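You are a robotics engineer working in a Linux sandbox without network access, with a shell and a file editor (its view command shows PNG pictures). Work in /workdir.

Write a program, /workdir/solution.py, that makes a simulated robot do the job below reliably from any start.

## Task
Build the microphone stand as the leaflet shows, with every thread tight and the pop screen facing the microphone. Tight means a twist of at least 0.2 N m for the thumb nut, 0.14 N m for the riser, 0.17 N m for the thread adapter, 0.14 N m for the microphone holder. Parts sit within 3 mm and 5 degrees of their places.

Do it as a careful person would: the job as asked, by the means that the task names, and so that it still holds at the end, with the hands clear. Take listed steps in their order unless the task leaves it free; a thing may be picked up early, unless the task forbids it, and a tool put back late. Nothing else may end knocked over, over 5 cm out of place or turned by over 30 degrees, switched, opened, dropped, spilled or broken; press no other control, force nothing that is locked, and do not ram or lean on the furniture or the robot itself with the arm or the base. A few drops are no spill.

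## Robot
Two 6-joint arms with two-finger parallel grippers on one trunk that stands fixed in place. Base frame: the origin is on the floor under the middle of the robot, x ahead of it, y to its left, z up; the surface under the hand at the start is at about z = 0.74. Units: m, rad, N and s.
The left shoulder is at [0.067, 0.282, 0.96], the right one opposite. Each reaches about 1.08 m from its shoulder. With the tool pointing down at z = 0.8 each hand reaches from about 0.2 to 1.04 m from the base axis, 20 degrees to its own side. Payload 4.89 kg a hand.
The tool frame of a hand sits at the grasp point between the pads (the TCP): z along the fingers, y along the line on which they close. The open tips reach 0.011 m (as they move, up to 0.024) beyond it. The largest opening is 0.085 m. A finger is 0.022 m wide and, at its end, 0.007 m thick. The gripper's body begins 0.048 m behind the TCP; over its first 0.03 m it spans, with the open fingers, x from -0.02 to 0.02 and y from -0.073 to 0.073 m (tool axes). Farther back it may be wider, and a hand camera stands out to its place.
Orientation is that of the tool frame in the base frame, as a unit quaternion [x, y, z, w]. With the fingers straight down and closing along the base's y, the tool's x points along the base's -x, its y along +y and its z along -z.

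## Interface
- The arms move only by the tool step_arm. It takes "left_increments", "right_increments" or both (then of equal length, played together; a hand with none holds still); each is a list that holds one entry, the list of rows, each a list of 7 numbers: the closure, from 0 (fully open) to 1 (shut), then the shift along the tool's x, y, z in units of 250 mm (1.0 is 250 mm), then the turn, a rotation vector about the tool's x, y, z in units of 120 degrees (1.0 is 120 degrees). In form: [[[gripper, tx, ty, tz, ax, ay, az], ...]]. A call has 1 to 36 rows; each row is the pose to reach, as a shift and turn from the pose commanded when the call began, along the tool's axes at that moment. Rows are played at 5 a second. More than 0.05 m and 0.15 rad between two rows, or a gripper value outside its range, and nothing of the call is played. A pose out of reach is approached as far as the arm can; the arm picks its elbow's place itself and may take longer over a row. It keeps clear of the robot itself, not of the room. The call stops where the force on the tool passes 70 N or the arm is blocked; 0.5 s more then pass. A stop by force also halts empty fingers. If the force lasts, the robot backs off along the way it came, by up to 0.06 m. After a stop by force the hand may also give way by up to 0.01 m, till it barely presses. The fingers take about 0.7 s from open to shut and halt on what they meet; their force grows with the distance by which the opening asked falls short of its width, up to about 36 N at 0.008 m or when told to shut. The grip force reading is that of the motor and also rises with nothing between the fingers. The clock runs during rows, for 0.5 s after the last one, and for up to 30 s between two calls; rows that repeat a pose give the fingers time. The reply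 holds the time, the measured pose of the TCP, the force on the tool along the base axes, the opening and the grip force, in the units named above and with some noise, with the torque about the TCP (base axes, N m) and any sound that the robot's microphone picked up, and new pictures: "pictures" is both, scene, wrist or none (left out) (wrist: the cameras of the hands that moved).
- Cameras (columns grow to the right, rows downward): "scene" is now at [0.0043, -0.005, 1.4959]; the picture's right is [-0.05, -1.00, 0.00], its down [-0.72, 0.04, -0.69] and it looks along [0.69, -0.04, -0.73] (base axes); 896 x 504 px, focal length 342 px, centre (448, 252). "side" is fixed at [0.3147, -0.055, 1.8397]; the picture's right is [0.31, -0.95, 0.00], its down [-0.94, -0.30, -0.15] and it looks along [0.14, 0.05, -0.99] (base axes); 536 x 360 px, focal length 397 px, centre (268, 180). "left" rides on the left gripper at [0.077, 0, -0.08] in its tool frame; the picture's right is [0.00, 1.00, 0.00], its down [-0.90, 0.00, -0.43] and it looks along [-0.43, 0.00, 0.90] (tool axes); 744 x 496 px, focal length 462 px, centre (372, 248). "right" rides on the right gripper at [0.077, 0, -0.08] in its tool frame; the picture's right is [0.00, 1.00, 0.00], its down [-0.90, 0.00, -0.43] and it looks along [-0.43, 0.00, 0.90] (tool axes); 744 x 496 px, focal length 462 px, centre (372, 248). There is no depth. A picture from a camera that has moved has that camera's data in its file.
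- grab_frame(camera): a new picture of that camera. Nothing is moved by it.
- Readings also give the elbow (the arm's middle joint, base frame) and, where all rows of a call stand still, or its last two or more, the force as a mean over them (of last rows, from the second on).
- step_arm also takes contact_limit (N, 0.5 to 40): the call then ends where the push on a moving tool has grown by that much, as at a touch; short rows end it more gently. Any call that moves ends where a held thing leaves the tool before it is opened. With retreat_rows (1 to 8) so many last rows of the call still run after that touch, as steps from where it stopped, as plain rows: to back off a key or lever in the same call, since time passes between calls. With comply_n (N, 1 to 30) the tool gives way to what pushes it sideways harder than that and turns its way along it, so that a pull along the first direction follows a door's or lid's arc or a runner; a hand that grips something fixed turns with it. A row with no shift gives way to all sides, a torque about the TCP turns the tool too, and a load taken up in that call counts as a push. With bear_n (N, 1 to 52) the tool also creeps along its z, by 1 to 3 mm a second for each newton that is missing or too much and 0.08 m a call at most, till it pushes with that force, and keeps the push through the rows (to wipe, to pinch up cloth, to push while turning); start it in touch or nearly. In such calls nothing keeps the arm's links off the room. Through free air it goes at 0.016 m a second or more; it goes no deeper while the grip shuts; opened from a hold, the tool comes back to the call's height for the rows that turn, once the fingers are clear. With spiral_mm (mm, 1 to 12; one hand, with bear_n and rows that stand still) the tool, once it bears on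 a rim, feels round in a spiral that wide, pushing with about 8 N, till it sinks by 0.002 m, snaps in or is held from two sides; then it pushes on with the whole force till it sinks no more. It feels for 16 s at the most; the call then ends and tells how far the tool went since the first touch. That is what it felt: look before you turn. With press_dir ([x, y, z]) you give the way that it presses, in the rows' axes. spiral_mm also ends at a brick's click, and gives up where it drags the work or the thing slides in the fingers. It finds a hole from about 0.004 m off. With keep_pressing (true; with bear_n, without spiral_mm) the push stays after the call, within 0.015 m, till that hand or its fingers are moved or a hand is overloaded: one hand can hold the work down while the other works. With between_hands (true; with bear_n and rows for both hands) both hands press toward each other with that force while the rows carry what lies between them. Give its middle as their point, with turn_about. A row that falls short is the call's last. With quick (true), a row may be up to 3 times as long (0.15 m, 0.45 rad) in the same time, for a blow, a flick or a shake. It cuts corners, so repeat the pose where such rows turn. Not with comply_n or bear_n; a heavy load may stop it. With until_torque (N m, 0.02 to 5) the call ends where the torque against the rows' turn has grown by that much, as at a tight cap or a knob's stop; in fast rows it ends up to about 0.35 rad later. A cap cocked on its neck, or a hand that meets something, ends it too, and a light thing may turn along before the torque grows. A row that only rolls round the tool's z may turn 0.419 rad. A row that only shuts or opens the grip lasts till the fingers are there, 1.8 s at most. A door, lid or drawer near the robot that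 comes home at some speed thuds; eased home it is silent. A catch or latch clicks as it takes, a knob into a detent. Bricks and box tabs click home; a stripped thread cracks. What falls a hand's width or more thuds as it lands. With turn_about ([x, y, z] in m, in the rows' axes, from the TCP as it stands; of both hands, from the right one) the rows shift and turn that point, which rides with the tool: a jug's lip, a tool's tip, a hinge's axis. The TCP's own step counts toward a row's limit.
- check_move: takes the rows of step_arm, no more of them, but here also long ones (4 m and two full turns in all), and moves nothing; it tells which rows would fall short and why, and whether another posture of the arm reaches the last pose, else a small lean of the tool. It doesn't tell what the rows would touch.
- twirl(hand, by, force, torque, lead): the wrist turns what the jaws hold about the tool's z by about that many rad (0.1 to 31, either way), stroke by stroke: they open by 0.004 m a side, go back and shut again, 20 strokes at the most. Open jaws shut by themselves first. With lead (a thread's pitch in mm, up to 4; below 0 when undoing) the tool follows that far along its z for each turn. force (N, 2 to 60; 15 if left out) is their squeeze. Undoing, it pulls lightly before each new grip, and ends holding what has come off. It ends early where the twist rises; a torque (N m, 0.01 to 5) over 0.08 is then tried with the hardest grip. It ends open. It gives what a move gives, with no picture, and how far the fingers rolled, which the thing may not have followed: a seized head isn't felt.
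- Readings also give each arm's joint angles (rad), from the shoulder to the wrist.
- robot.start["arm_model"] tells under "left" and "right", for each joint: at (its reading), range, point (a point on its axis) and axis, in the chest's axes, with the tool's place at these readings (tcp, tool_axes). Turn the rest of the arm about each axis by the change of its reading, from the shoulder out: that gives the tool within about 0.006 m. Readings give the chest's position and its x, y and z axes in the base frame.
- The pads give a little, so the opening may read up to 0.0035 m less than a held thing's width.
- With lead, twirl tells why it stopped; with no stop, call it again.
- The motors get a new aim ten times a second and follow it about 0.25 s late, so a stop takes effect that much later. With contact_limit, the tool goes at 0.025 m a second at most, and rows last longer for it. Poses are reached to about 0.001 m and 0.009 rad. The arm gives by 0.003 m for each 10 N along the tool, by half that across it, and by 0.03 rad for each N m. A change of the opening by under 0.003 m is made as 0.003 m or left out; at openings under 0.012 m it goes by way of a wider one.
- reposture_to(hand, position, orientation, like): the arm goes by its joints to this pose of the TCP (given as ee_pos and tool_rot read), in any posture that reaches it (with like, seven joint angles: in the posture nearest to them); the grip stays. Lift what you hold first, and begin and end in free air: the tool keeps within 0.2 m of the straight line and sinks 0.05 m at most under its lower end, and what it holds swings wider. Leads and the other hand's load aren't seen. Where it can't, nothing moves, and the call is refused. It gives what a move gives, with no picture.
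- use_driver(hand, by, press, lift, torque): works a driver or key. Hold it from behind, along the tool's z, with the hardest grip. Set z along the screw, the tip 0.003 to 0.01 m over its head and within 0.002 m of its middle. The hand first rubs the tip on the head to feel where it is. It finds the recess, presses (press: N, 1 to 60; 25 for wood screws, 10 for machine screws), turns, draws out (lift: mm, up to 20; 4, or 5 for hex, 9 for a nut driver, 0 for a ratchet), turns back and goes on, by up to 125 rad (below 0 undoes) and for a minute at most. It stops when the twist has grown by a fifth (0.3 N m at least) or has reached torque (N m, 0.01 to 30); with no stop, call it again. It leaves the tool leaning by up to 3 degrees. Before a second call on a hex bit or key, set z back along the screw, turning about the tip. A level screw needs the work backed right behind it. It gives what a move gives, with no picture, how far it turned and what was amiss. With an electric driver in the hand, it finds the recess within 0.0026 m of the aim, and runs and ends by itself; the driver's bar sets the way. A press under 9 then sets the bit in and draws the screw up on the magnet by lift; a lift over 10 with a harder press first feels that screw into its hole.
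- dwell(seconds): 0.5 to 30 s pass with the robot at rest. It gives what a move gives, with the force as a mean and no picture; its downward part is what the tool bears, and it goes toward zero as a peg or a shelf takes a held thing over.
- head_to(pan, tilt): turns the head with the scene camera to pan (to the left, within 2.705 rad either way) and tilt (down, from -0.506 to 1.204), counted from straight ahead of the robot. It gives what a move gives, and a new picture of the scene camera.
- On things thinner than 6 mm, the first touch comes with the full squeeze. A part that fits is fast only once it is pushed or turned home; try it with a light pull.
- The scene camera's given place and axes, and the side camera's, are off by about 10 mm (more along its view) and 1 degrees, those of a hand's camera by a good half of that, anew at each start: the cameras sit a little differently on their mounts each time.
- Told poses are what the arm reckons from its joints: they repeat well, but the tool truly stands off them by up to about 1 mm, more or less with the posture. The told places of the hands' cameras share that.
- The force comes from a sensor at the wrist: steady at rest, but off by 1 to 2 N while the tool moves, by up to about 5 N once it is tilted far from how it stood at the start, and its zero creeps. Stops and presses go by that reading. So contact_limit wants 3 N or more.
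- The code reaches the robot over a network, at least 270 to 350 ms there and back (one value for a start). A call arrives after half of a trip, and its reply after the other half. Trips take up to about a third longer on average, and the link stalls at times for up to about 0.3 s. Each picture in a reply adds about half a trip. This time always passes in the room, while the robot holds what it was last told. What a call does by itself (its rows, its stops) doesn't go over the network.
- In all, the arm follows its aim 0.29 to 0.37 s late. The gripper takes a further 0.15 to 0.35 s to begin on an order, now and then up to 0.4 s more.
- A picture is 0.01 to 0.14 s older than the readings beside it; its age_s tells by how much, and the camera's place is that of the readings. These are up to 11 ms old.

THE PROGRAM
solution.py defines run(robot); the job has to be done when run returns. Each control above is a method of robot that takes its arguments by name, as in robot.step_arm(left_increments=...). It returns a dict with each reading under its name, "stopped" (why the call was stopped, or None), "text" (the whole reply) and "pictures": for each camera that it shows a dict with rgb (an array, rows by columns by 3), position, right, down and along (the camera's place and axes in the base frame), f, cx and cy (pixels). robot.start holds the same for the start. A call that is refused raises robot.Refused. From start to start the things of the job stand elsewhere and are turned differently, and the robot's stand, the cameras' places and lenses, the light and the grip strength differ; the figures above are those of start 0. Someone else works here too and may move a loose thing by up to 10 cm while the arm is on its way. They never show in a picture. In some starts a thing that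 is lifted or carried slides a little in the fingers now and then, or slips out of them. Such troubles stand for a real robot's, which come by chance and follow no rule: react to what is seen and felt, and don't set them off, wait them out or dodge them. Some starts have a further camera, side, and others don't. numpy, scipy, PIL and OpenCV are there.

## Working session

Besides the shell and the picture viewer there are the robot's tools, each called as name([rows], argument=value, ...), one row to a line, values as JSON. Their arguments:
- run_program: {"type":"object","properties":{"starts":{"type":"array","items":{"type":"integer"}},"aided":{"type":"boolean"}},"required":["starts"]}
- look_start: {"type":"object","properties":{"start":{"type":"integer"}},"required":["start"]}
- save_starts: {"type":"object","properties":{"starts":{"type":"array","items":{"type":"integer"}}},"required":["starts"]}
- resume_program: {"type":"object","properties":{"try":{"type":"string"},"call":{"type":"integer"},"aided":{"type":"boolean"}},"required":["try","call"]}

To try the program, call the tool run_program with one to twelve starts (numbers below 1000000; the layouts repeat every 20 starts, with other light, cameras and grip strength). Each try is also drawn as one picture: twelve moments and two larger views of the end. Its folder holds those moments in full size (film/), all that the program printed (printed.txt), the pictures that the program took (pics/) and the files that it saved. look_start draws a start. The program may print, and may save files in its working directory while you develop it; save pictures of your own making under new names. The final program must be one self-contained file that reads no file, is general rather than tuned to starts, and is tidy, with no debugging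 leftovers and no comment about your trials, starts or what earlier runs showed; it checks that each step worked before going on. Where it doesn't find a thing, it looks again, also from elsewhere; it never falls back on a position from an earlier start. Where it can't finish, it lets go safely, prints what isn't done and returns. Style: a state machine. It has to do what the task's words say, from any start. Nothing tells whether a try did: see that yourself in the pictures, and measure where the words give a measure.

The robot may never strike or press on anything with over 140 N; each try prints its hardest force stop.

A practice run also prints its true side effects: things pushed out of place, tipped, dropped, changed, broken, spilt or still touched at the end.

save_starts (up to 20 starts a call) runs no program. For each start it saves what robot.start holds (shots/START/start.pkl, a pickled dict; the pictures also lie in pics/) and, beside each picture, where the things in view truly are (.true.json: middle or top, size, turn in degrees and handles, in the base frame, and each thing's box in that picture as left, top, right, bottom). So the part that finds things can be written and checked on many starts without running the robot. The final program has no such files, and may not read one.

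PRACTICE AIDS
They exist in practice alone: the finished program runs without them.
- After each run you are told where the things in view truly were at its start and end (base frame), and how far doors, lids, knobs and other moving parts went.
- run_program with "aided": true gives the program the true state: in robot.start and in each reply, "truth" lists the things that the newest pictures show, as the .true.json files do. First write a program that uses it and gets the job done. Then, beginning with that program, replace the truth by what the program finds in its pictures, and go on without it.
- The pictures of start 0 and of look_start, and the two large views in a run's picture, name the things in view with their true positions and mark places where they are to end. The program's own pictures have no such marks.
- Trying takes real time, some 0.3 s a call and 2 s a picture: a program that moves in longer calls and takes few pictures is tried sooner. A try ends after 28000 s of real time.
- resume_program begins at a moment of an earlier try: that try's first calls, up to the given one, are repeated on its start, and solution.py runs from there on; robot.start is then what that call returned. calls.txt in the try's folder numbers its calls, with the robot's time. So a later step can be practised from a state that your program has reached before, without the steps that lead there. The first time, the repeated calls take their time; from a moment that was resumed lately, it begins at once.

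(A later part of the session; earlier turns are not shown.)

```bash
cd /workdir && cat src/g_job.py
```

```text
# ------------------------------------------------------------------------------------------------
# The job
# ------------------------------------------------------------------------------------------------

WORK_AREA = np.array([0.62, 0.0, 0.74])
OVERVIEWS = np.array([(0.40, 0.28, 1.2), (0.56, 0.15, 1.2)])
FREE_HEIGHT = 1.1  # of the hand, clear of all that is on the bench
SURVEY_ROLLS = [(2.4, 1.2, -0.35), (1.8, 0.45, -1.1)]
MOST_TRIES = 14  # grips and troubles for one step


class State(Enum):
    SET_UP = auto()
    CHOOSE = auto()
    SEARCH = auto()
    PICK = auto()
    SET_DOWN = auto()
    MOUNT = auto()
    TIGHTEN = auto()
    STEADY = auto()
    VERIFY = auto()
    RECOVER = auto()
    FINISH = auto()
    END = auto()


class Job:
    """The state machine. Each state's method returns the next state, or raises Trouble."""

    def __init__(self, robot):
        self.arms = [Arm(robot, name) for name in ("left", "right")]
        for arm, other in zip(self.arms, self.arms[::-1]):
            arm.keep_out = other.linkage.hull(other.park)
        self.arm = self.arms[0]  # the one at work; the other is parked
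        self.scene = None
        self.grip = None
        self.leads = []  # places to look at before the next grip
        self.searched = 0  # places looked at in search of this step's part
        self.surveys = 0
        self.tries = 0
        self.carries = 0  # troubles with the part that is in the hand
        self.rise = None  # how far above its seat this step's part is, once it is let go there
        self.turned = 0.0  # how far it has been screwed on
        self.tight = False  # whether its thread has taken the torque
        self.steadied = 0  # how often the pop screen has been set upright

    def run(self):
        state = State.SET_UP
        while state is not State.END:
            try:
                state = getattr(self, state.name.lower())()
            except Trouble as trouble:
                print(f"{state.name.lower()}: {trouble}")
                self.tries += 1
                state = State.RECOVER if self.tries < MOST_TRIES else State.FINISH

    @property
    def step(self):
        return STEPS[self.scene.done]

    # Ways of moving and looking

    def use(self, arm):
        if arm is not self.arm:
            self.go(self.arm.park, picture=False)
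            self.arm = arm

    def go(self, goal, opening=None, picture=True):
        """Takes the working hand to a pose by a clear way, setting its fingers before it comes down."""
        arm = self.arm
        way = Space(self.scene, arm).route(arm.aim, goal, arm.gap, arm.load)
        if opening is not None and abs(opening - arm.opening) > 2 * MM:
            arm.travel(*way[:-1])
            arm.grip(opening)
            way = way[-1:]
        arm.travel(*way, picture=picture)

    def look_around(self, centre):
        """Views of a place from above, with the hand turned in different ways."""
        arm, views = self.arm, []
        space, home = Space(self.scene, arm), np.array([0.5, 0.1 * arm.linkage.side, 0])
        hang = arm.load.skin[:, 2].max() if arm.load else 0.0
        position = np.r_[centre[:2], self.scene.bench.height + 0.3 + max(hang - 0.05, 0)]
        self.surveys += 1
        for roll in SURVEY_ROLLS[self.surveys > 2 and self.surveys % 2]:
            for pull in np.arange(0, 0.25, 0.04):
                tool = arm.linkage.tool(position + unit(home - centre * [1, 1, 0]) * pull, -UP, -arm.linkage.side * roll)
                tool = tool.shifted(tool.R[:, 0] * 0.09)
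                if space.room(tool, FULL_OPENING, arm.load) > 8 * MM:
                    self.go(tool, None if arm.load else FULL_OPENING)
                    views.append(arm.view())
                    break
        return views

    def search_places(self):
        """Where to look for a part that is missing, the likeliest places first."""
        scene = self.scene
        trays = [scene.fixtures[kind].pose.p for kind in TRAYS]
        if self.step.kind not in ("bush", "plate", "washer", "nut"):
            trays.reverse()
        xs, ys = [np.linspace(low + 0.15, high - 0.15, count)
                  for low, high, count in zip(scene.bench.low, scene.bench.high, (2, 4))]
        spread = [np.array([x, y, scene.bench.height]) for x, y in product(xs, ys)]
        return [trays[0], scene.base.pose.p, trays[1], trays[0]] + sorted(spread, key=lambda p: norm(p - trays[0]))

    def calibrate_arm(self, near):
        """Calibrates the working hand's camera on the base; returns the base and the highest view of it."""
        arm, views, positions = self.arm, [], []
        side, twist = arm.linkage.side, (self.tries % 3) * 20 * DEG
        for height, yaw, back in ((0.32, 0, 0.03), (0.15, -100 * side, 0.01), (0.13, 0, 0.01), (0.15, 100 * side, 0.01)):
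            yaw = yaw * DEG + twist
            arm.travel(Pose(near + UP * height - level(yaw) * back, turn(UP * yaw) @ TOOL_DOWN), picture=True)
            views.append(arm.view())
            positions.append(arm.reading("ee_pos"))
        arm.camera.find_mount(views, positions)
        base = calibrate(views, near)
        if base is None:
            raise Trouble(f"the {arm.name} camera can't be calibrated on the base")
        arm.travel(arm.linkage.raised(arm.aim, FREE_HEIGHT), arm.park)
        return base, views[0]

    # The states

    def set_up(self):
        """Looks over the bench, calibrates the cameras and finds what stays in place."""
        overviews = []
        for self.arm in self.arms:
            arm = self.arm
            arm.opening = FULL_OPENING
            for position in OVERVIEWS + np.array([0.03, -0.04, 0]) * (self.tries % 3):
                arm.travel(arm.linkage.raised(arm.aim, FREE_HEIGHT),
                           Pose(position * [1, arm.linkage.side, 1], TOOL_DOWN), picture=True)
                overviews.append(arm.view())
            arm.camera.balance(overviews[-2].rgb)
            arm.travel(arm.park)
        base = find_base(overviews, WORK_AREA, (0.26, 0.26))
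        if base is None:
            raise Trouble("the base isn't to be seen")
        high_views = list(overviews)
        for self.arm in self.arms:
            base, view = self.calibrate_arm(np.r_[base.pose.p[:2], WORK_AREA[2]])
            high_views.append(view)
        for view in high_views:
            view.mask_hand()
        centre = base.pose.p
        fixtures = {kind: find_tray(overviews, kind, centre + EY * 0.26 * side, (0.2, 0.15))
                    for kind, side in zip(TRAYS, (1, -1))}
        fixtures["leaflet"] = find_leaflet(high_views, centre + EX * 0.25, (0.2, 0.25))
        for kind, thing in fixtures.items():
            if thing is None:
                raise Trouble(f"the {kind} isn't to be seen")
        self.scene = Scene(find_bench(overviews, centre), base, fixtures)
        self.leads, self.tries = [fixtures[kind].pose.p for kind in reversed(TRAYS)], 0
        return State.CHOOSE

    def choose(self):
        """Decides whether to look or to grip next, and plans the grip."""
        scene = self.scene
        if scene.done == len(STEPS) or self.tries >= MOST_TRIES:
            return State.FINISH
        if self.leads:
            return State.SEARCH
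        absent = all(thing.kind != self.step.kind for thing in scene.loose)
        if absent or (scene.missing and scene.done == 0 and self.searched < 3):
            places = self.search_places()
            if self.searched >= len(places):
                print(f"no {self.step.kind} is to be seen")
                return State.FINISH
            self.leads.append(places[self.searched])
            self.searched += 1
            return State.SEARCH
        plan = plan_step(scene, self.arms, self.step)
        if plan is None:
            self.leads += [thing.middle for thing in scene.loose if thing.kind == self.step.kind][:1]
            raise Trouble(f"there is no clear way to grip a {self.step.kind}")
        self.use(plan[0])
        self.grip = plan[1]
        self.tries += 1
        return State.PICK

    def search(self):
        """Surveys the next place of interest."""
        centre = self.leads.pop(0)
        if abs(centre[1]) > 0.12:
            self.use(self.arms[int(centre[1] < 0)])
        views = self.look_around(centre)
        if len(views) > 1:
            self.scene.take_in(views, centre)
        return State.CHOOSE

    def pick(self):
        """Looks at the part from close by, grips it and lifts it."""
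        arm, grip, scene = self.arm, self.grip, self.scene
        thing, arm.part = grip.thing, grip.part
        self.go(grip.tool.shifted(-grip.tool.z * grip.standoff), grip.opening)
        expected = thing.middle
        if not scene.sight_loose(arm.view(), thing):
            scene.loose.remove(thing)
            raise Trouble(f"the {thing.kind} isn't where it was seen")
        if norm(thing.middle - expected) > 3 * MM:
            return State.CHOOSE
        tool = grip.tool
        hover = tool.shifted(-tool.z * grip.standoff)
        scene.failed.append(tool)
        if arm.feel(hover, tool) and (tool.p - arm.pose.p) @ tool.z > min(3, 0.3 * grip.part.band[1]) * MM:
            arm.feel(hover, limit=15)
            raise Trouble(f"the fingers met something on their way to the {thing.kind}")
        if thing.skin[:, 2].max() < scene.floor(thing.middle) + 7 * MM:
            arm.touch_down()
        arm.squeeze()
        if not arm.holds():
            arm.grip(grip.opening)
            arm.feel(hover, limit=15)
            raise Trouble(f"the fingers didn't close on the {thing.kind}")
        scene.loose.remove(thing)
        x, _, z = arm.pose.to_local(thing.pose.p)
        arm.load, self.carries = Thing(thing.kind, Pose([x, grip.hold.p[1], z], grip.hold.R)), 0
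        if arm.feel(arm.aim.shifted(UP * 0.03), limit=15, pace=5 * MM):
            self.let_go(grip.opening - grip.part.width * MM)
            arm.feel(hover, limit=15)
            raise Trouble(f"the {thing.kind} is stuck")
        scene.failed.pop()
        return State.MOUNT if grip.place is None else State.SET_DOWN

    def let_go(self, play, fall=False):
        """Opens the fingers and notes where the part should be, so that the arms keep clear of it till it is seen."""
        arm, scene = self.arm, self.scene
        thing = Thing(arm.load.kind, arm.aim @ arm.load.pose, 0.9)
        arm.release(play)
        if thing.kind == self.step.kind and norm((thing.pose.p - scene.seated(self.step).pose.p)[:2]) < 5 * MM:
            self.rise = 0.0
            return
        drop = (thing.skin[:, 2] - scene.floor(thing.skin)).min()
        if fall or drop < 3 * MM:
            thing.pose = thing.pose.shifted(-UP * drop)
            thing.standing = thing.kind != "pop screen" and bool(abs(thing.pose.z[2]) > np.cos(3 * DEG))
        thing.turn_up()
        scene.loose.append(thing)
        self.leads.append(thing.middle)

    def insert(self, tool, entry):
        """Lowers the load onto or into its place; returns whether it went there. An early touch shows that it slid."""
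        arm = self.arm
        slim = arm.load.kind == "pop screen"
        for radius in np.array([0, 2, 3, 3.5] if slim else [0]) * MM:
            if radius:
                arm.seek(radius)
            arm.feel(tool, limit=4 if slim else 12, pace=3 * MM if slim else 4 * MM)
            slide = (arm.pose.p - tool.p)[2] - entry
            if slide < -5 * MM:
                return True
            if slim and slide > 3 * MM:
                arm.load.pose = arm.load.pose.shifted(-arm.aim.R[2] * slide)
                break
        return False

    def set_down(self):
        """Puts the part in the hand down at a free place, upright if it can."""
        arm, place, scene = self.arm, self.grip.place, self.scene
        kind = arm.load.kind
        if place is None or self.carries:
            space = Space(scene, arm)
            grip = Grip(Thing(kind, arm.aim @ arm.load.pose), arm.part, arm.load.pose, (arm.part.width + 14) * MM)
            place = plan_place(space, grip, free_spots(space, grip.thing))[1]
        if place is None:
            raise Trouble(f"there is no place for the {kind}")
        in_block = kind == "pop screen" and place.tilt < 45 * DEG
        self.go((place @ arm.load.pose.inverse()).shifted(UP * (0.045 if in_block else 0.03)))
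        view = arm.view()
        arm.load = sight_load(view, arm.load)
        if in_block:
            scene.sight_block(view, Thing(kind, view.tool @ arm.load.pose))
            tool = Pose(scene.in_block(0).p, place.R) @ arm.load.pose.inverse()
            arm.feel(tool.shifted(UP * 0.035), tool.shifted(UP * 0.022))
            if not self.insert(tool, 17 * MM):
                raise Trouble("the pop screen didn't go into its block")
        else:
            tool = place @ arm.load.pose.inverse()
            if not arm.feel(tool.shifted(UP * 0.025), tool.shifted(UP * 0.008)):
                arm.feel(tool.shifted(-UP * 0.003), limit=4, pace=1.5 * MM)
        back = standoff(arm.load, (arm.part.width + 14) * MM)
        self.let_go(14 * MM)
        arm.travel(arm.aim.shifted(-arm.aim.z * back), pace=0.012)
        return State.CHOOSE

    def line_up(self, hover):
        """Brings the part in the hand over its seat by sight; returns the hand's pose with the part seated."""
        arm, scene = self.arm, self.scene
        goal = plan_mount(Space(scene, arm), self.step, arm.part, arm.load.pose, arm.linkage.roll(arm.aim))[1]
        if goal is None:
            self.carries += 3
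            raise Trouble(f"the {self.step.kind} can't be mounted from this grip")
        on_base = scene.base.pose.inverse() @ goal
        self.go((goal @ arm.load.pose.inverse()).shifted(hover))
        for _ in range(3):
            view = arm.view()
            if not scene.sight_base([view], [Thing(arm.load.kind, view.tool @ arm.load.pose)]):
                scene.sight_base(self.look_around(scene.base.pose.p), search=True)
                raise Trouble("the base wasn't where it was seen")
            arm.load = sight_load(view, arm.load)
            tool = scene.base.pose @ on_base @ arm.load.pose.inverse()
            if norm(tool.p + hover - arm.aim.p) < 3 * MM and angle_from(arm.aim, tool) < 0.03:
                break
            arm.travel(tool.shifted(hover), pace=0.01, picture=True)
        return tool

    def mount(self):
        """Lowers the part onto its seat, or starts it on its thread, and lets go."""
        arm, step = self.arm, self.step
        part, entry = arm.part, step.entry * MM
        tool = self.line_up(UP * (entry + 8 * MM + slide_room(arm.load, arm.gap)))
        tool = tool.shifted(tool.R[:, 0] * (0, 1, -1)[self.carries % 3] * (3 if step.kind == "pop screen" else 0.7) * MM)
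        seat = self.scene.seated(step).pose.p
        if arm.feel(tool.shifted(UP * (entry + 8 * MM))):
            raise Trouble(f"something is in the way of the {step.kind}")
        if part.torque:
            touched = arm.feel(tool, limit=4, pace=2.5 * MM)
            if touched:
                arm.screw(seat, FIRST_TURN)
            entered = touched and arm.is_held_down()
        else:
            tips = (tool.p + tool.z * tip_reach(arm.gap) - seat)[2]
            entered = self.insert(tool.shifted(UP * max(0.3 * MM, 0.5 * MM - tips)), entry)
        if not entered:
            raise Trouble(f"the {step.kind} didn't go onto its place")
        self.rise, self.turned, self.tight = min((arm.pose.p - tool.p)[2], entry), FIRST_TURN, False
        back = standoff(arm.load, arm.gap + 9 * MM)
        arm.release(9 * MM)
        if part in POP_FROM_THE_SIDE:
            arm.travel(arm.aim.shifted(-arm.aim.z * back), pace=0.012)
        return State.TIGHTEN if part.torque else State.VERIFY

    def tighten(self):
        """Takes the part squarely on its thread's axis and screws it tight."""
        arm, step = self.arm, self.step
        part = arm.part = PARTS[step.kind]
        height = self.rise + part.tips[0] * MM + tip_reach(part.width * MM)
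        tool = arm.linkage.tool(self.scene.seated(step).pose.p + UP * height, -UP, arm.linkage.roll(arm.aim))
        if norm(tool.p - arm.aim.p) > 15 * MM:
            self.go(tool.shifted(UP * 0.05), (part.width + 9) * MM, picture=False)
        if arm.feel(tool) and norm(tool.p - arm.pose.p) > 2 * MM:
            raise Trouble(f"the fingers met something on their way to the {step.kind}")
        for _ in range(4):
            rolled, self.tight = arm.twirl()
            self.turned += rolled
            if self.tight:
                return State.VERIFY
        raise Trouble(f"the {step.kind} doesn't get tight")

    def steady(self):
        """Fences the pop screen in, by its faces and then by its rim, till it stands upright in its socket's play."""
        arm, seat = self.arm, self.scene.seated(self.step).pose
        for yaw, width, wide, tips in ((0, 6.5 * MM, 28 * MM, 0.21), (np.pi / 2, 68 * MM, FULL_OPENING, 0.192)):
            tools = [seat @ Pose(UP * (tips + tip_reach(width)), turn(UP * (yaw + flip)) @ TOOL_DOWN) for flip in (0, np.pi)]
            tool = min(tools, key=lambda tool: abs(arm.linkage.roll(tool)))
            hover = Pose(seat.p + UP * 0.275, tool.R)
            arm.travel(arm.linkage.raised(arm.aim, hover.p[2]), hover, pace=0.015)
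            arm.grip(wide)
            if not arm.feel(tool):
                arm.grip(width + 3.8 * MM)
                arm.play([tool] * 12)
            arm.feel(hover)
        return State.VERIFY

    def verify(self):
        """Checks by sight that the part is on its seat, and by its turns that a thread is home."""
        arm, step, scene = self.arm, self.step, self.scene
        part, seated, views = PARTS[step.kind], scene.seated(step), []
        height = seated.skin[:, 2].max() + max(self.rise, 0) + 0.045
        arm.travel(arm.linkage.raised(arm.aim, height), pace=0.015, picture=True)
        for roll in (None, 0.0, -1.8, 1.8):
            if roll is not None:
                self.go(arm.linkage.tool(np.r_[seated.pose.p[:2], height + 0.03], -UP, roll))
            views.append(arm.view())
            scene.sight_base(views[-1:], [seated])
            seen = scene.sight_seated(views[-2:], step)
            rise = seen and seen.pose.p[2] - seated.pose.p[2]
            if seen and (abs(rise) < 0.6 * SEATED or len(views) > 2):
                break
        all_turns = self.tight and self.turned * part.pitch > 0.8 * 2 * np.pi * step.entry
        self.rise = 0.0 if rise is None and all_turns else rise
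        if self.rise is None:
            self.leads.append(scene.base.pose.p)
            raise Trouble(f"the {step.kind} isn't on its place")
        if part.torque and not (self.tight and self.rise < (SEATED if all_turns else 0.5 * SEATED)):
            self.tries += 1
            return State.TIGHTEN if self.tries < MOST_TRIES else State.FINISH
        if step.kind == "pop screen" and self.rise < SEATED and seen.pose.tilt > 0.8 * DEG and self.steadied < 5:
            self.steadied += 1
            return State.STEADY
        rise, self.rise, self.turned, self.tight = self.rise, None, 0.0, False
        if rise > SEATED:
            scene.loose.append(Thing(step.kind, seated.pose.shifted(UP * rise), 0.6, standing=True))
            return State.CHOOSE
        scene.done += 1
        scene.failed.clear()
        self.tries = self.searched = 0
        return State.CHOOSE

    def recover(self):
        """Gets the hand clear after a trouble, and goes on from what it finds."""
        arm = self.arm
        place = arm.aim.p
        if arm.load and not arm.holds():
            self.let_go(9 * MM, fall=True)
        elif not arm.load and arm.opening < arm.gap - 2 * MM:
            arm.grip(arm.gap + 9 * MM)
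        if self.scene is None:
            return State.SET_UP
        if self.rise is not None:
            return State.VERIFY
        arm.feel(arm.linkage.raised(arm.aim, place[2] + 0.03), limit=15)
        if arm.load:
            self.carries += 1
            arm.squeeze()
            return State.MOUNT if self.grip.place is None and self.carries < 3 else State.SET_DOWN
        if not self.leads:
            self.leads.append(place)
        return State.CHOOSE

    def finish(self):
        """Lets go of what is held, parks the arms and tells what isn't done."""
        arm = self.arm
        for action in (self.set_down, self.lower_load, self.park):
            try:
                if arm.load or action == self.park:
                    action()
            except Trouble as trouble:
                print(f"finish: {trouble}")
        left = STEPS[self.scene.done if self.scene else 0:]
        print("not mounted: " + ", ".join(step.kind for step in left) if left else "the stand is built")
        return State.END

    def lower_load(self):
        """Lowers the load where it is till it touches, and lets go of it."""
        arm = self.arm
        if arm.holds():
            arm.feel(Pose([*arm.aim.p[:2], self.scene.bench.height + 0.02], arm.aim.R), limit=4)
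        arm.release(14 * MM)

    def park(self):
        arm = self.arm
        if arm.opening < arm.gap - 2 * MM:
            arm.grip(arm.gap + 9 * MM)
        if self.scene:
            self.go(arm.park, picture=False)
        else:
            arm.travel(arm.linkage.raised(arm.aim, FREE_HEIGHT), arm.park)


def run(robot):
    Job(robot).run()
```

```bash
cd /workdir && cat src/f_plans.py
```

```text
# ------------------------------------------------------------------------------------------------
# The scene, and the planning of grips and ways in it
# ------------------------------------------------------------------------------------------------

MOST_LEAN = 62 * DEG
SEATED = 2.5 * MM
LYING_COST = 4  # of setting a part down on its side, which takes one more grip


@dataclass
class Scene:
    """What is known to be on the bench."""

    bench: Bench
    base: Thing
    fixtures: dict
    loose: list = field(default_factory=list)
    done: int = 0  # how many of the steps are done
    failed: list = field(default_factory=list)  # poses of the hand at which a grip has failed
    column: Pose = field(default_factory=Pose)  # how the plate, with all that it carries, sits off the base's middle

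    def seated(self, step):
        frame = self.base.pose if step.seat[:2].any() else self.base.pose @ self.column
        return Thing(step.kind, frame @ Pose(step.seat * MM))

    def in_block(self, quarters):
        """The pose of the pop screen in the block on its tray."""
        return self.fixtures["collar tray"].pose @ Pose(BLOCK * MM, turn(UP * quarters * np.pi / 2))

    @property
    def stand(self):
        return [self.base] + [self.seated(step) for step in STEPS[:self.done]]

    @property
    def things(self):
        return self.stand + list(self.fixtures.values()) + self.loose

    @property
    def needed(self):
        return Counter(step.kind for step in STEPS[self.done:])

    @property
    def missing(self):
        return self.needed - Counter(thing.kind for thing in self.loose)

    def floor(self, points):
        """The height of the bench, a tray or the base under each point."""
        height = BASE_HEIGHT * (norm(points[..., :2] - self.base.pose.p[:2]) < 76 * MM)
        for tray in (self.fixtures[kind] for kind in TRAYS):
            local = np.abs(tray.pose.to_local(points)[..., :2])
            height = np.maximum(height, TRAY_HEIGHT * (local < tray.shape.solids[0].loops[0].max(0)).all(-1))
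        return self.bench.height + height

    def sight_base(self, views, others=(), search=False):
        """Fits the base to the views, near its last place or after a search; returns whether they show it."""
        start = Pose([*self.base.pose.p[:2], self.bench.height], self.base.pose.R)
        base = find_base(views, start.p, (0.15, 0.15), STEPS[:self.done]) if search else Thing("base", start)
        if base is None:
            return False
        for shift, yaw in [(0.01, 0.1)] * (2 * search) + [(0.002, 0.01)]:
            hiding = [Thing(step.kind, base.pose @ Pose(step.seat * MM)) for step in STEPS[:self.done]] + list(others)
            fit_pose(views, base, hiding, (10, 6, 4, 3, 2, 2), (shift, shift, 0.0007, *LEVEL, yaw))
        base.match = agreement(views, base, hiding)[0]
        if base.match < 0.45:
            return False
        self.base = base
        for plate in (thing for thing in hiding if thing.kind == "plate" and thing not in others):
            fit_pose(views, plate, hiding, (4, 3, 2, 2), (0.0004, 0.0004, 1e-4, *LEVEL, 0.01))
            self.column = Pose(base.pose.to_local(plate.pose.p) * [1, 1, 0])
        return True

    def sight_block(self, view, load):
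        """Corrects the place of the pop screen's tray by a close view of its block."""
        tray = self.fixtures["collar tray"]
        block = fit_pose([view], Thing("block", tray.pose), [load], slack=(0.001, 0.001, 1e-4, *LEVEL, 0.003))
        tray.pose = block.pose

    def sight_loose(self, view, thing):
        """Fits a loose part to a close view; returns whether that shows it."""
        others = self.things
        height, tilt = (1e-4, LEVEL[0]) if thing.standing else (0.001, 0.06)
        fit_pose([view], thing, others, (10, 7, 5, 3, 2, 2), (0.003, 0.003, height, tilt, tilt, 0.05))
        return agreement([view], thing, others)[0] > 0.45 * thing.match and tone_share(view, thing, others) > 0.3

    def sight_seated(self, views, step):
        """A step's part on or above its seat as the views show it, or None where they don't show it."""
        fits, others, seat = [], self.things, self.seated(step).pose
        for rise in np.arange(0, step.entry + 3, 3) * MM:
            thing = Thing(step.kind, seat.shifted(UP * rise))
            if step.kind == "pop screen":
                thing = fit_socketed(views, thing.pose, others)
            else:
                fit_pose(views, thing, others, (5, 3, 2, 2), (0.0003, 0.0003, 0.002, 0.003, 0.003, 0.01))
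            match, offset = agreement(views, thing, others)[0], thing.pose.p - seat.p
            if match > 0.3 and tone_share(views[-1], thing, others) > 0.4 and norm(offset[:2]) < 4 * MM:
                fits.append((match + 0.12 * (abs(offset[2]) < SEATED), thing))
        return max(fits, key=lambda fit: fit[0])[1] if fits else None

    def take_in(self, views, centre):
        """Brings the scene up to date with views of the region around the centre."""
        if agreement(views, self.base, self.things)[1] > 250 and not self.sight_base(views, self.loose):
            self.sight_base(views, search=True)
        for kind in TRAYS:
            tray = self.fixtures[kind]
            if norm(tray.pose.p - centre) < 0.12:
                self.fixtures[kind] = find_tray(views, kind, tray.pose.p, (0.12, 0.12)) or tray
        unseen, found, things = [], [], self.things
        for thing in self.loose:
            match, expected = agreement(views, thing, things)
            if expected < 25 or np.abs(thing.middle - centre)[:2].max() > SURVEY_RANGE - 0.02:
                unseen.append(thing)
            elif match > 0.75 * thing.match:
                found.append(thing)
        self.loose = found + unseen
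        if self.missing["pop screen"]:
            fits = [fit_socketed(views, self.in_block(quarters), self.things) for quarters in (0, 1)]
            pop = max(fits, key=lambda thing: thing.match)
            if pop.match < 0.45:
                pop = find_pop_screen(views, self.bench, self.things, centre)
            if pop:
                found.append(pop)
                self.loose.append(pop)
        found += find_parts(views, self.needed, self.bench, self.things, centre)
        self.keep_best(found, unseen)
        if self.missing and any(thing not in self.loose for thing in found):
            self.keep_best(found + find_parts(views, self.missing, self.bench, self.things, centre), unseen)

    def keep_best(self, found, unseen):
        """Keeps as many loose parts of each kind as are still needed; the rest were taken for the wrong kind."""
        ranked = sorted(found + unseen, key=lambda thing: 0.1 * (thing in unseen) - thing.match)
        self.loose = [thing for kind, count in self.needed.items()
                      for thing in [each for each in ranked if each.kind == kind][:count]]


def fit_socketed(views, pose, others):
    """The pop screen in a socket at about this pose, leaning as far as the socket's play allows."""
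    fits = []
    for x, y in product((0, -1.5, 1.5), repeat=2):
        thing = Thing("pop screen", pose @ Pose(R=turn(np.array([x, y, 0]) * DEG)))
        fit_pose(views, thing, others, (8, 5, 3, 2, 2), (0.001, 0.001, 0.001, 0.01, 0.01, 0.05))
        match, expected = agreement(views, thing, others)
        thing.match = match * (expected > 60)
        fits.append(thing)
    return max(fits, key=lambda thing: thing.match)


def slide_room(load, gap):
    """How far a load may have slid along the fingers without falling out."""
    return np.clip(tip_reach(gap) - load.skin[:, 2].min(), 6 * MM, 22 * MM)


def sight_load(view, load):
    """The part in the hand, in the tool frame, as the view shows it: it may have slid or tipped between the pads."""
    def fitted(offset, across, along, tip=0.05):
        thing = Thing(load.kind, view.tool @ load.pose.shifted(np.array(offset) * MM))
        slack = across * MM, MM, along * MM, 0.2 * tip, tip, 0.03
        fit_pose([view], thing, (), (8, 5, 3, 3, 2, 2), slack, view.tool.R)
        return Thing(load.kind, view.tool.inverse() @ thing.pose, agreement([view], thing)[0])

    def shift(fit):
        """How far the point between the pads has moved, in millimetres."""
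        return fit.pose.to_world(load.pose.to_local(pinch)) / MM - pinch / MM

    def belief(fit):
        """One view hardly tells a slide along the fingers from one across them; the former is likelier."""
        x, _, z = np.abs(shift(fit))
        return fit.match - 0.15 * np.clip(x - (1.5 if slim else 0.5), 0, 0.5) - (0.06 if slim else 0.02) * (z > 0.6)

    pinch, fits, slim = UP * 0.015, [], load.kind == "pop screen"
    slides = np.arange(-3, slide_room(load, view.gap) / MM, 3)
    anywhere = [*product((-3, 0, 3), [0], (0, 3, 7)), *np.outer(slides, view.tool.R[2] * [-1, 0, -1])]
    for offsets, across, along in (([(0, 0, 0)], 2, 0.3), (np.outer(slides, UP), 0.2, 3), (anywhere, 2, 2)):
        fits += [(fitted(offset, across, along), across, along) for offset in offsets]
        best, across, along = max(fits, key=lambda fit: belief(fit[0]))
        if best.match > 0.5 and not slim and abs(shift(best)[0]) < 0.65:
            break
    if angle_between(best.pose.z, load.pose.z) * load.shape.reach < 1.5 * MM:
        best = fitted((best.middle - load.middle) / MM, across, along, LEVEL[0])
    return best if best.match > 0.3 else load


class Space:
    """The room that the scene, the wall beside the bench and the other arm leave to an arm."""

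    PLENTY = 12 * MM
    MARGINS = np.array([1.5] * 4 + [2.5] * 4 + [4, 4, 6, 6]) * MM  # for each of the hand's boxes
    LINK_MARGIN = 12 * MM

    def __init__(self, scene, arm, without=()):
        self.scene, self.linkage = scene, arm.linkage
        points = np.concatenate([thing.skin for thing in scene.things if thing not in without])
        flush = [scene.floor(points + way * 4 * MM) > points[:, 2] - MM for way in (EX, -EX, EY, -EY)]
        self.things = points[~np.all(flush, 0)]
        self.points = np.concatenate([self.things, arm.keep_out])
        high = self.points[self.points[:, 2] > scene.bench.height + 0.04]
        self.high = high[np.unique(np.round(high / (10 * MM)), axis=0, return_index=True)[1]]
        self.movable = [thing for thing in scene.loose if thing not in without and thing.kind != "pop screen"]
        self.wall = scene.bench.high[1] + 12 * MM

    @cached_property
    def plan_view(self):
        return KDTree(self.things[:, :2])

    def clearance(self, points):
        """How far each of the points is from the nearest thing, as seen from above."""
        return self.plan_view.query(points[:, :2])[0]

    def room(self, tool, gap, load=None):
        """By how much the arm clears everything beyond its margins, at most PLENTY; negative where it doesn't."""
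        links = self.linkage.links(tool)
        if links is None:
            return -np.inf
        ends = np.array([[min(a[2], b[2]) - radius, max(a[1], b[1]) + radius] for a, b, radius in links])
        if ends[:, 0].min() < self.scene.bench.height + 0.035:
            return -np.inf
        room = min(self.box_room(tool, gripper_boxes(gap), self.MARGINS), self.wall - ends[:, 1].max())
        if load is not None:
            skin = load.shape.skin
            room = min(room, self.box_room(tool @ load.pose, np.array([[skin.min(0), skin.max(0)]]), 0.0))
        if room > -np.inf:
            high = self.high[self.high[:, 2] > ends[:, 0].min() - self.LINK_MARGIN - self.PLENTY]
            room = min(room, min(segment_distance(a, b, high) - radius for a, b, radius in links) - self.LINK_MARGIN)
        return room

    def box_room(self, frame, boxes, margins):
        corners = frame.to_world(box_corners(boxes))
        if ((corners[..., 2] - self.scene.floor(corners)).min(1) < margins - MM).any():
            return -np.inf
        local = frame.to_local(self.points)
        near = ((local > boxes.min((0, 1)) - 2 * self.PLENTY) & (local < boxes.max((0, 1)) + 2 * self.PLENTY)).all(1)
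        return min((box_distances(boxes, local[near]) - margins).min(), self.wall - corners[..., 1].max(), self.PLENTY)

    def least_room(self, poses, gap, load=None, too_little=-MM):
        least = self.PLENTY
        for pose in poses:
            least = min(least, self.room(pose, gap, load))
            if least < too_little:
                break
        return least

    def shaft(self, tool, gap, lift=0.045):
        """The room for going straight up from a pose, which the arm must be able to do by the lift at least."""
        if abs(self.linkage.roll(tool)) > ROLL_LIMIT:
            return -np.inf
        return self.least_room((tool.shifted(UP * rise) if rise <= lift else self.linkage.raised(tool, tool.p[2] + rise)
                                for rise in (0, 0.008, 0.02, 0.032, 0.045, 0.075, 0.11, 0.16)), gap)

    def way(self, waypoints):
        """Poses at short steps along the straight ways between the waypoints."""
        for start, goal in zip(waypoints, waypoints[1:]):
            shift, rotation = self.linkage.distance(start, goal)
            yield from self.linkage.between(start, goal, np.linspace(0, 1, 3 + int(shift / 0.02 + rotation / 0.15)))

    def route(self, start, goal, gap, load=None):
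        """Waypoints up, across and down, as low as is safe even if a loose part nearby has been moved."""
        load = load and Thing(load.kind, load.pose.shifted(UP * slide_room(load, gap) / 2))
        line = np.linspace(start.p, goal.p, 12)[:, :2]
        tops = [thing.skin[:, 2].max() for thing in self.movable if norm(line - thing.middle[:2]).min() < 0.2]
        body = np.concatenate([box_corners(gripper_boxes(gap)).reshape(-1, 3)] + ([load.skin] if load else []))
        hang = max(-(body @ pose.R[2]).min() for pose in (start, goal))
        lowest = max(tops + [self.scene.bench.height + 0.04]) + 0.015 + hang
        heights = np.arange(lowest, max(lowest, 1.2) + 0.05, 0.025)
        detours = [np.zeros(3)] + [way * length for length in (0.1, 0.2) for way in (-EX, EX, EY, -EY)]
        best, best_room = None, -self.LINK_MARGIN / 2
        for height, detour in sorted(product(heights, detours), key=lambda each: each[0] + norm(each[1])):
            waypoints = [self.linkage.raised(pose, height) for pose in (start, goal)]
            if detour.any():
                half = self.linkage.between(*waypoints, [0.5])[0]
                position = np.r_[half.p[:2], max(height, half.p[2])] + detour
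                waypoints.insert(1, self.linkage.tool(position, half.z, self.linkage.roll(half)))
            room = self.least_room(self.way(waypoints), gap, load, best_room + MM)
            if room > best_room + MM:
                best, best_room = waypoints + [goal], room
            if best_room > self.PLENTY - 2 * MM:
                break
        if best is None:
            raise Trouble("there is no clear way for the arm")
        return best


@dataclass
class Grip:
    """A way to take a part, and where to set it down if it isn't mounted from this grip."""

    thing: Thing
    part: Part
    hold: Pose  # the part in the tool frame
    opening: float
    cost: float = 0.0
    place: Pose = None

    @property
    def tool(self):
        return self.thing.pose @ self.hold.inverse()

    @property
    def standoff(self):
        return standoff(Thing(self.thing.kind, self.hold), self.opening)


def standoff(load, opening):
    """How far back along the fingers their tips are well clear of a part between them."""
    return tip_reach(opening) - load.skin[:, 2].min() + 0.02


def crowding(room):
    """The cost of working with this little room."""
    return np.inf if room < -0.7 * MM else 1.5 * (1 - min(room, 5 * MM) / (5 * MM)) ** 2


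def hold_of(part, azimuth, lean, height, depth):
    """A part in the tool frame, the finger tips reaching depth beyond the point of its axis at this height."""
    axes = turn(UP * azimuth) @ TOOL_DOWN @ turn(EY * lean)
    return Pose(UP * height * MM + axes[:, 2] * (depth * MM - tip_reach(part.width * MM)), axes).inverse()


def holds_from_above(thing):
    """Holds along a part's axis, or leaning a little, that take enough of its side; each with its cost."""
    part = PARTS[thing.kind]
    azimuths = (0, np.pi) if thing.kind == "pop screen" else np.arange(0, 360, 10) * DEG
    highest = part.band[1] - (2.6 if thing.standing else 4.5)
    return [(hold_of(part, azimuth, lean, tip + 6.5 * abs(lean), 0), 0.4 * rank + 5 * abs(lean))
            for rank, tip in enumerate(part.tips) for azimuth in azimuths for lean in np.arange(-14, 15, 7) * DEG
            if tip + 6.5 * abs(lean) < highest]


def leaning_holds(thing, part):
    """Holds across a part's axis at all leans, with the fingers closing about level; long contact costs least."""
    low, high = part.band
    line = np.outer(np.arange(low, high, 0.5) * MM, UP)
    level_in_part = heading(np.cross(thing.pose.R[2], UP)) - np.pi / 2
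    azimuths = np.arange(0, 360, 20) if thing.pose.tilt < 20 * DEG else np.add.outer((0, 180), (0, -12, 12)).ravel()
    depths, found = (9, 4, 2, 0, -2) if part in POP_FROM_THE_SIDE else (12, 9, 6.5, 4), []
    for lean, height, depth in product(np.r_[-170:181:10], np.linspace(low - 3, high + 3, 6), depths):
        x, _, z = (hold_of(part, 0, lean * DEG, height, depth).to_world(line) / MM).T
        back = tip_reach(part.width * MM) / MM - z
        contact = 0.5 * ((np.abs(x) < 10) & (back > 0.8) & (back < 36) & (back > np.abs(x) - 7.5)).sum()
        if contact >= min(4.5, 0.8 * (high - low)) and back.max() > 4:
            cost = 1.2 - 0.08 * min(contact, 15) + 0.4 * max(7 - back.max(), 0)
            found += [(hold_of(part, level_in_part + azimuth * DEG, lean * DEG, height, depth), cost)
                      for azimuth in azimuths]
    return found


def end_holds(part):
    """Holds between a part's end faces, at all turns about its axis; each with its cost."""
    half, tip = part.width * MM / 2, tip_reach(part.width * MM)
    return [(Pose([x * MM, side * half, tip - depth * MM], turn(EY * spin) @ turn(EX * side * np.pi / 2)),
             0.1 * (abs(x) - depth))
            for side, spin, x, depth in product((1, -1), np.arange(0, 360, 10) * DEG, (0, -4, 4), (7, 4))]


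def lean_of(pose):
    return angle_between(pose.z, -UP)


def pick_room(space, grip):
    tool, width = grip.tool, grip.part.width * MM
    if box_distances(gripper_boxes(grip.opening), grip.hold.to_world(grip.thing.shape.skin)).min() < MM:
        return -np.inf
    room = space.shaft(tool, width, 0.032)
    if room > -MM:
        approach = [tool.shifted(-tool.z * back) for back in np.linspace(0, grip.standoff, 5)]
        room = min(room, space.least_room(approach, grip.opening), space.shaft(approach[-1], grip.opening, 0))
    return room


def cheapest_grip(space, thing, part, holds, finish):
    """The best of these holds, each with its cost, that is clear at the part and for which finish finds a way."""
    plays = ((9, 0), (6, 0.5)) if thing.standing else ((14, 0), (9, 0.4))
    grips = []
    for hold, cost in holds:
        tool = thing.pose @ hold.inverse()
        if lean_of(tool) < MOST_LEAN:
            cost += 0.5 * lean_of(tool) ** 2 + 0.03 * abs(space.linkage.roll(tool)) + 2 * abs(tool.R[2, 1])
            cost += sum(np.trace(np.abs(tool.R.T @ failed.R)) > 2.7 and norm(tool.p - failed.p) < 0.02
                        for failed in space.scene.failed)
            grips += [Grip(thing, part, hold, (part.width + play) * MM, cost + extra) for play, extra in plays]
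    best, least, dead_ends = None, np.inf, Counter()
    for grip in sorted(grips, key=lambda each: each.cost):
        if grip.cost > least - 0.15:
            break
        attitude = tuple(np.round(grip.hold.R if part.symmetry == 2 else grip.hold.z[::2], 2).ravel())
        grip.cost += crowding(pick_room(space, grip)) if dead_ends[attitude] < 3 else np.inf
        if grip.cost < least:
            extra, grip.place = finish(grip)
            dead_ends[attitude] += extra == np.inf
            grip.cost += extra
            if grip.cost < least:
                best, least = grip, grip.cost
    return best


def plan_mount(space, step, part, hold, roll=0.0):
    """The cost and the pose at which a part so held is best put on its seat."""
    seat = space.scene.seated(step).pose
    gap, outward = (part.width + 9) * MM, unit(seat.p - space.scene.base.pose.p) * [1, 1, 0]
    goals = [seat @ Pose(R=turn(UP * 2 * np.pi * k / part.symmetry)) for k in range(part.symmetry)]
    tools = [goal @ hold.inverse() for goal in goals]
    if part.torque and space.least_room(tools, gap) < -0.7 * MM:
        return np.inf, None
    rolls = np.array([space.linkage.roll(tool) for tool in tools])
    costs = 0.05 * np.abs(rolls - roll) + [0.3 * (norm(outward) - tool.R[:, 0] @ outward) for tool in tools]
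    costs[(rolls > ROLL_LIMIT - FIRST_TURN) & bool(part.torque)] = np.inf
    best = np.inf, None
    for k in np.argsort(costs):
        if costs[k] < best[0]:
            room = space.shaft(tools[k], gap) if lean_of(tools[k]) < MOST_LEAN else -np.inf
            if part in POP_FROM_THE_SIDE and room > -MM:
                back = tools[k].shifted(-tools[k].z * standoff(Thing(step.kind, hold), gap))
                room = min(room, space.least_room(space.way([tools[k], back]), gap), space.shaft(back, gap, 0))
            best = min(best, (costs[k] + 0.3 * crowding(room), goals[k]), key=lambda each: each[0])
    return best


def free_spots(space, thing):
    """Level places, well away from everything, where a part may be set down; the nearest come first."""
    scene = space.scene
    centre = scene.fixtures["collar tray"].pose.p if thing.kind == "pop screen" else thing.middle
    spots = grid(centre, 0.45, 0.45, 0.02).reshape(-1, 3)
    spots = spots[scene.bench.holds(spots, 0.06) & (norm((spots - scene.base.pose.p)[:, :2]) > 0.15)]
    spots[:, 2] = scene.floor(spots)
    clearance = space.clearance(spots) - min(thing.shape.reach, 0.045)
    found, apart = [], max(0.05, 0.8 * thing.shape.reach)
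    for k in np.argsort(norm(spots - centre) - 2 * np.minimum(clearance, 0.06)):
        if len(found) < 10 and clearance[k] > 0.025 and all(norm(spots[k] - spot) > apart for spot in found):
            if space.shaft(Pose(spots[k] + UP * 0.03, TOOL_DOWN), 0.04) > 5 * MM:
                found.append(spots[k])
    return found


def resting_ways(scene, grip):
    """The ways, best first, in which a part so held can meet a level floor, and what each costs."""
    kind, part, closing = grip.thing.kind, grip.part, grip.hold.R[1]
    tilts = [] if kind == "pop screen" and norm(grip.thing.pose.p - scene.in_block(0).p) < 5 * MM else [(0, 0)]
    if part.flat:
        tilts += [(side * tilt, 0.02 * tilt) for tilt in (15, 30, 45) for side in (1, -1)]
    if part.reversible:
        tilts = [(tilt + flip, cost) for tilt, cost in tilts for flip in (0, 180)]
    if kind != "plate" and not part.flat and (kind != "pop screen" or abs(closing[1]) < 0.3):
        tilts += [(90, LYING_COST), (-90, LYING_COST)]
    ways = [(turn(closing * tilt * DEG), cost) for tilt, cost in tilts]
    boxes = [box_corners(gripper_boxes((part.width + play) * MM)) for play in (0, 14)]
    for rotation, cost in ways if abs(closing[2]) < 0.5 else [(TOOL_DOWN @ grip.hold.R, LYING_COST)]:
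        waist = rotation[:, 2] * np.mean(part.band) * MM
        resting = Pose([*-waist[:2], -(SHAPES[kind].skin @ rotation[2]).min()], rotation)
        tool = resting @ grip.hold.inverse()
        fall = max((Space.MARGINS - MM - tool.to_world(boxes)[..., 2].min((0, 2))).max(), 0)
        if lean_of(tool) < MOST_LEAN and (fall == 0 or (fall < 2.5 * MM and lean_of(tool) < 15 * DEG and part.reversible)):
            yield resting.shifted(UP * fall), cost + 0.5 * lean_of(tool) ** 2 + 2 * (fall > 0)


def room_to_stand_up(space, spot, axis):
    """Whether the hand, its camera uppermost, can come at a part lying along this axis from over its top end."""
    across = unit(np.cross(UP, axis))
    for lean, back in product((45 * DEG, 58 * DEG), (0.015, 0.09)):
        pointing = -UP * np.cos(lean) - axis * np.sin(lean)
        tool = Pose(spot + UP * 0.02 - pointing * back, np.c_[np.cross(across, pointing), across, pointing])
        if abs(space.linkage.roll(tool)) > 2.2 or space.shaft(tool, 0.04) < 8 * MM:
            return False
    return True


def plan_place(space, grip, spots):
    """The cost and the pose at which a part so held is best set down: upright, or else on its side."""
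    scene, skin, gap = space.scene, grip.thing.shape.skin, (grip.part.width + 14) * MM
    for resting, cost in resting_ways(scene, grip):
        upright = abs(resting.z[2]) > 0.5
        in_block = upright and grip.thing.kind == "pop screen"
        for spot in [None] if in_block else spots:
            if in_block:
                goals = [scene.in_block(quarters) for quarters in range(4)]
            else:
                goals = [Pose(spot, turn(UP * yaw)) @ resting for yaw in np.arange(0, 360, 15) * DEG]
                goals = [goal for goal in goals if scene.bench.holds(goal.to_world(skin), 0.03).all()
                         and space.clearance(goal.to_world(skin[::7])).min() > 8 * MM]
            for goal in sorted(goals, key=lambda goal: abs(space.linkage.roll(goal @ grip.hold.inverse()))):
                tool = goal @ grip.hold.inverse()
                if (all(space.shaft(tool.shifted(-tool.z * back), gap) > 4 * MM for back in (0, grip.standoff))
                        and (upright or room_to_stand_up(space, spot, goal.z))):
                    return cost, goal
    return np.inf, None


def plan_direct(space, thing, step):
    """A grip from which the part can be mounted at once, or None."""
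    def finish(grip):
        return plan_mount(space, step, grip.part, grip.hold)[0], None

    part, grip = PARTS[thing.kind], None
    if thing.standing or (not part.torque and thing.pose.tilt < (50 if thing.kind == "pop screen" else 15) * DEG):
        grip = cheapest_grip(space, thing, part, holds_from_above(thing), finish)
    for part in POP_FROM_THE_SIDE * (thing.kind == "pop screen"):
        grip = grip or cheapest_grip(space, thing, part, leaning_holds(thing, part), finish)
    return grip


def plan_shift(space, thing):
    """A grip with which the part can be set down at a free place, or None."""
    def finish(grip):
        cost, place = plan_place(space, grip, spots)
        return cost - next(resting_ways(space.scene, grip))[1], place

    def cheapest(part, holds):
        holds = [(hold, cost + way[1]) for hold, cost in holds if lean_of(thing.pose @ hold.inverse()) < MOST_LEAN
                 for way in islice(resting_ways(space.scene, Grip(thing, part, hold, 0.0)), 1)]
        return cheapest_grip(space, thing, part, holds, finish)

    part, spots = PARTS[thing.kind], free_spots(space, thing)
    if thing.kind == "pop screen":
        return next(filter(None, (cheapest(part, leaning_holds(thing, part)) for part in POP_FROM_THE_SIDE)), None)
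    grip = cheapest(part, holds_from_above(thing) + (leaning_holds(thing, part) if thing.shape.round else []))
    if grip is None and part.length and abs(thing.pose.z[2]) < 0.3:
        by_ends = replace(part, width=part.length)
        grip = cheapest(by_ends, end_holds(by_ends))
    return grip


def plan_step(scene, arms, step):
    """The arm and the grip with which to go on: on a part for this step, or else on what is in its way."""
    def best_of(things, planner, *ignored):
        found = []
        for rank in (0, 1):
            for thing in things:
                arm = sorted(arms, key=lambda arm: -arm.linkage.side * thing.middle[1])[rank]
                grip = planner(Space(scene, arm, [thing, *ignored]), thing)
                found += [(arm, grip)] if grip else []
            if any(grip.cost < LYING_COST for _, grip in found):
                break
        return min(found, key=lambda plan: plan[1].cost, default=None)

    def direct(space, thing):
        return plan_direct(space, thing, step)

    def gap(thing, places):
        return min(norm((thing.middle - place)[:2]) for place in places)

    def on_base(things):
        return [thing for thing in things if gap(thing, [scene.base.pose.p]) < 0.085]

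    def plans():
        yield best_of(on_base(parts), direct) or best_of(on_base(parts), plan_shift)
        yield best_of(parts, direct) or best_of(on_base(others), plan_shift) or best_of(parts, plan_shift)
        yield from (best_of([thing], plan_shift) for thing in others if best_of(parts, plan_shift, thing))
        yield from (best_of([thing], plan_shift) for thing in others)

    parts = [thing for thing in scene.loose if thing.kind == step.kind]
    parts = [thing for thing in parts if gap(thing, [scene.seated(step).pose.p]) < 5 * MM] or parts
    places = [thing.middle for thing in parts]
    others = [thing for thing in scene.loose if thing not in parts and (gap(thing, places) < 0.12 or on_base([thing]))]
    others.sort(key=lambda thing: (thing.kind == "pop screen", gap(thing, places)))
    return next(filter(None, plans()), None)
```

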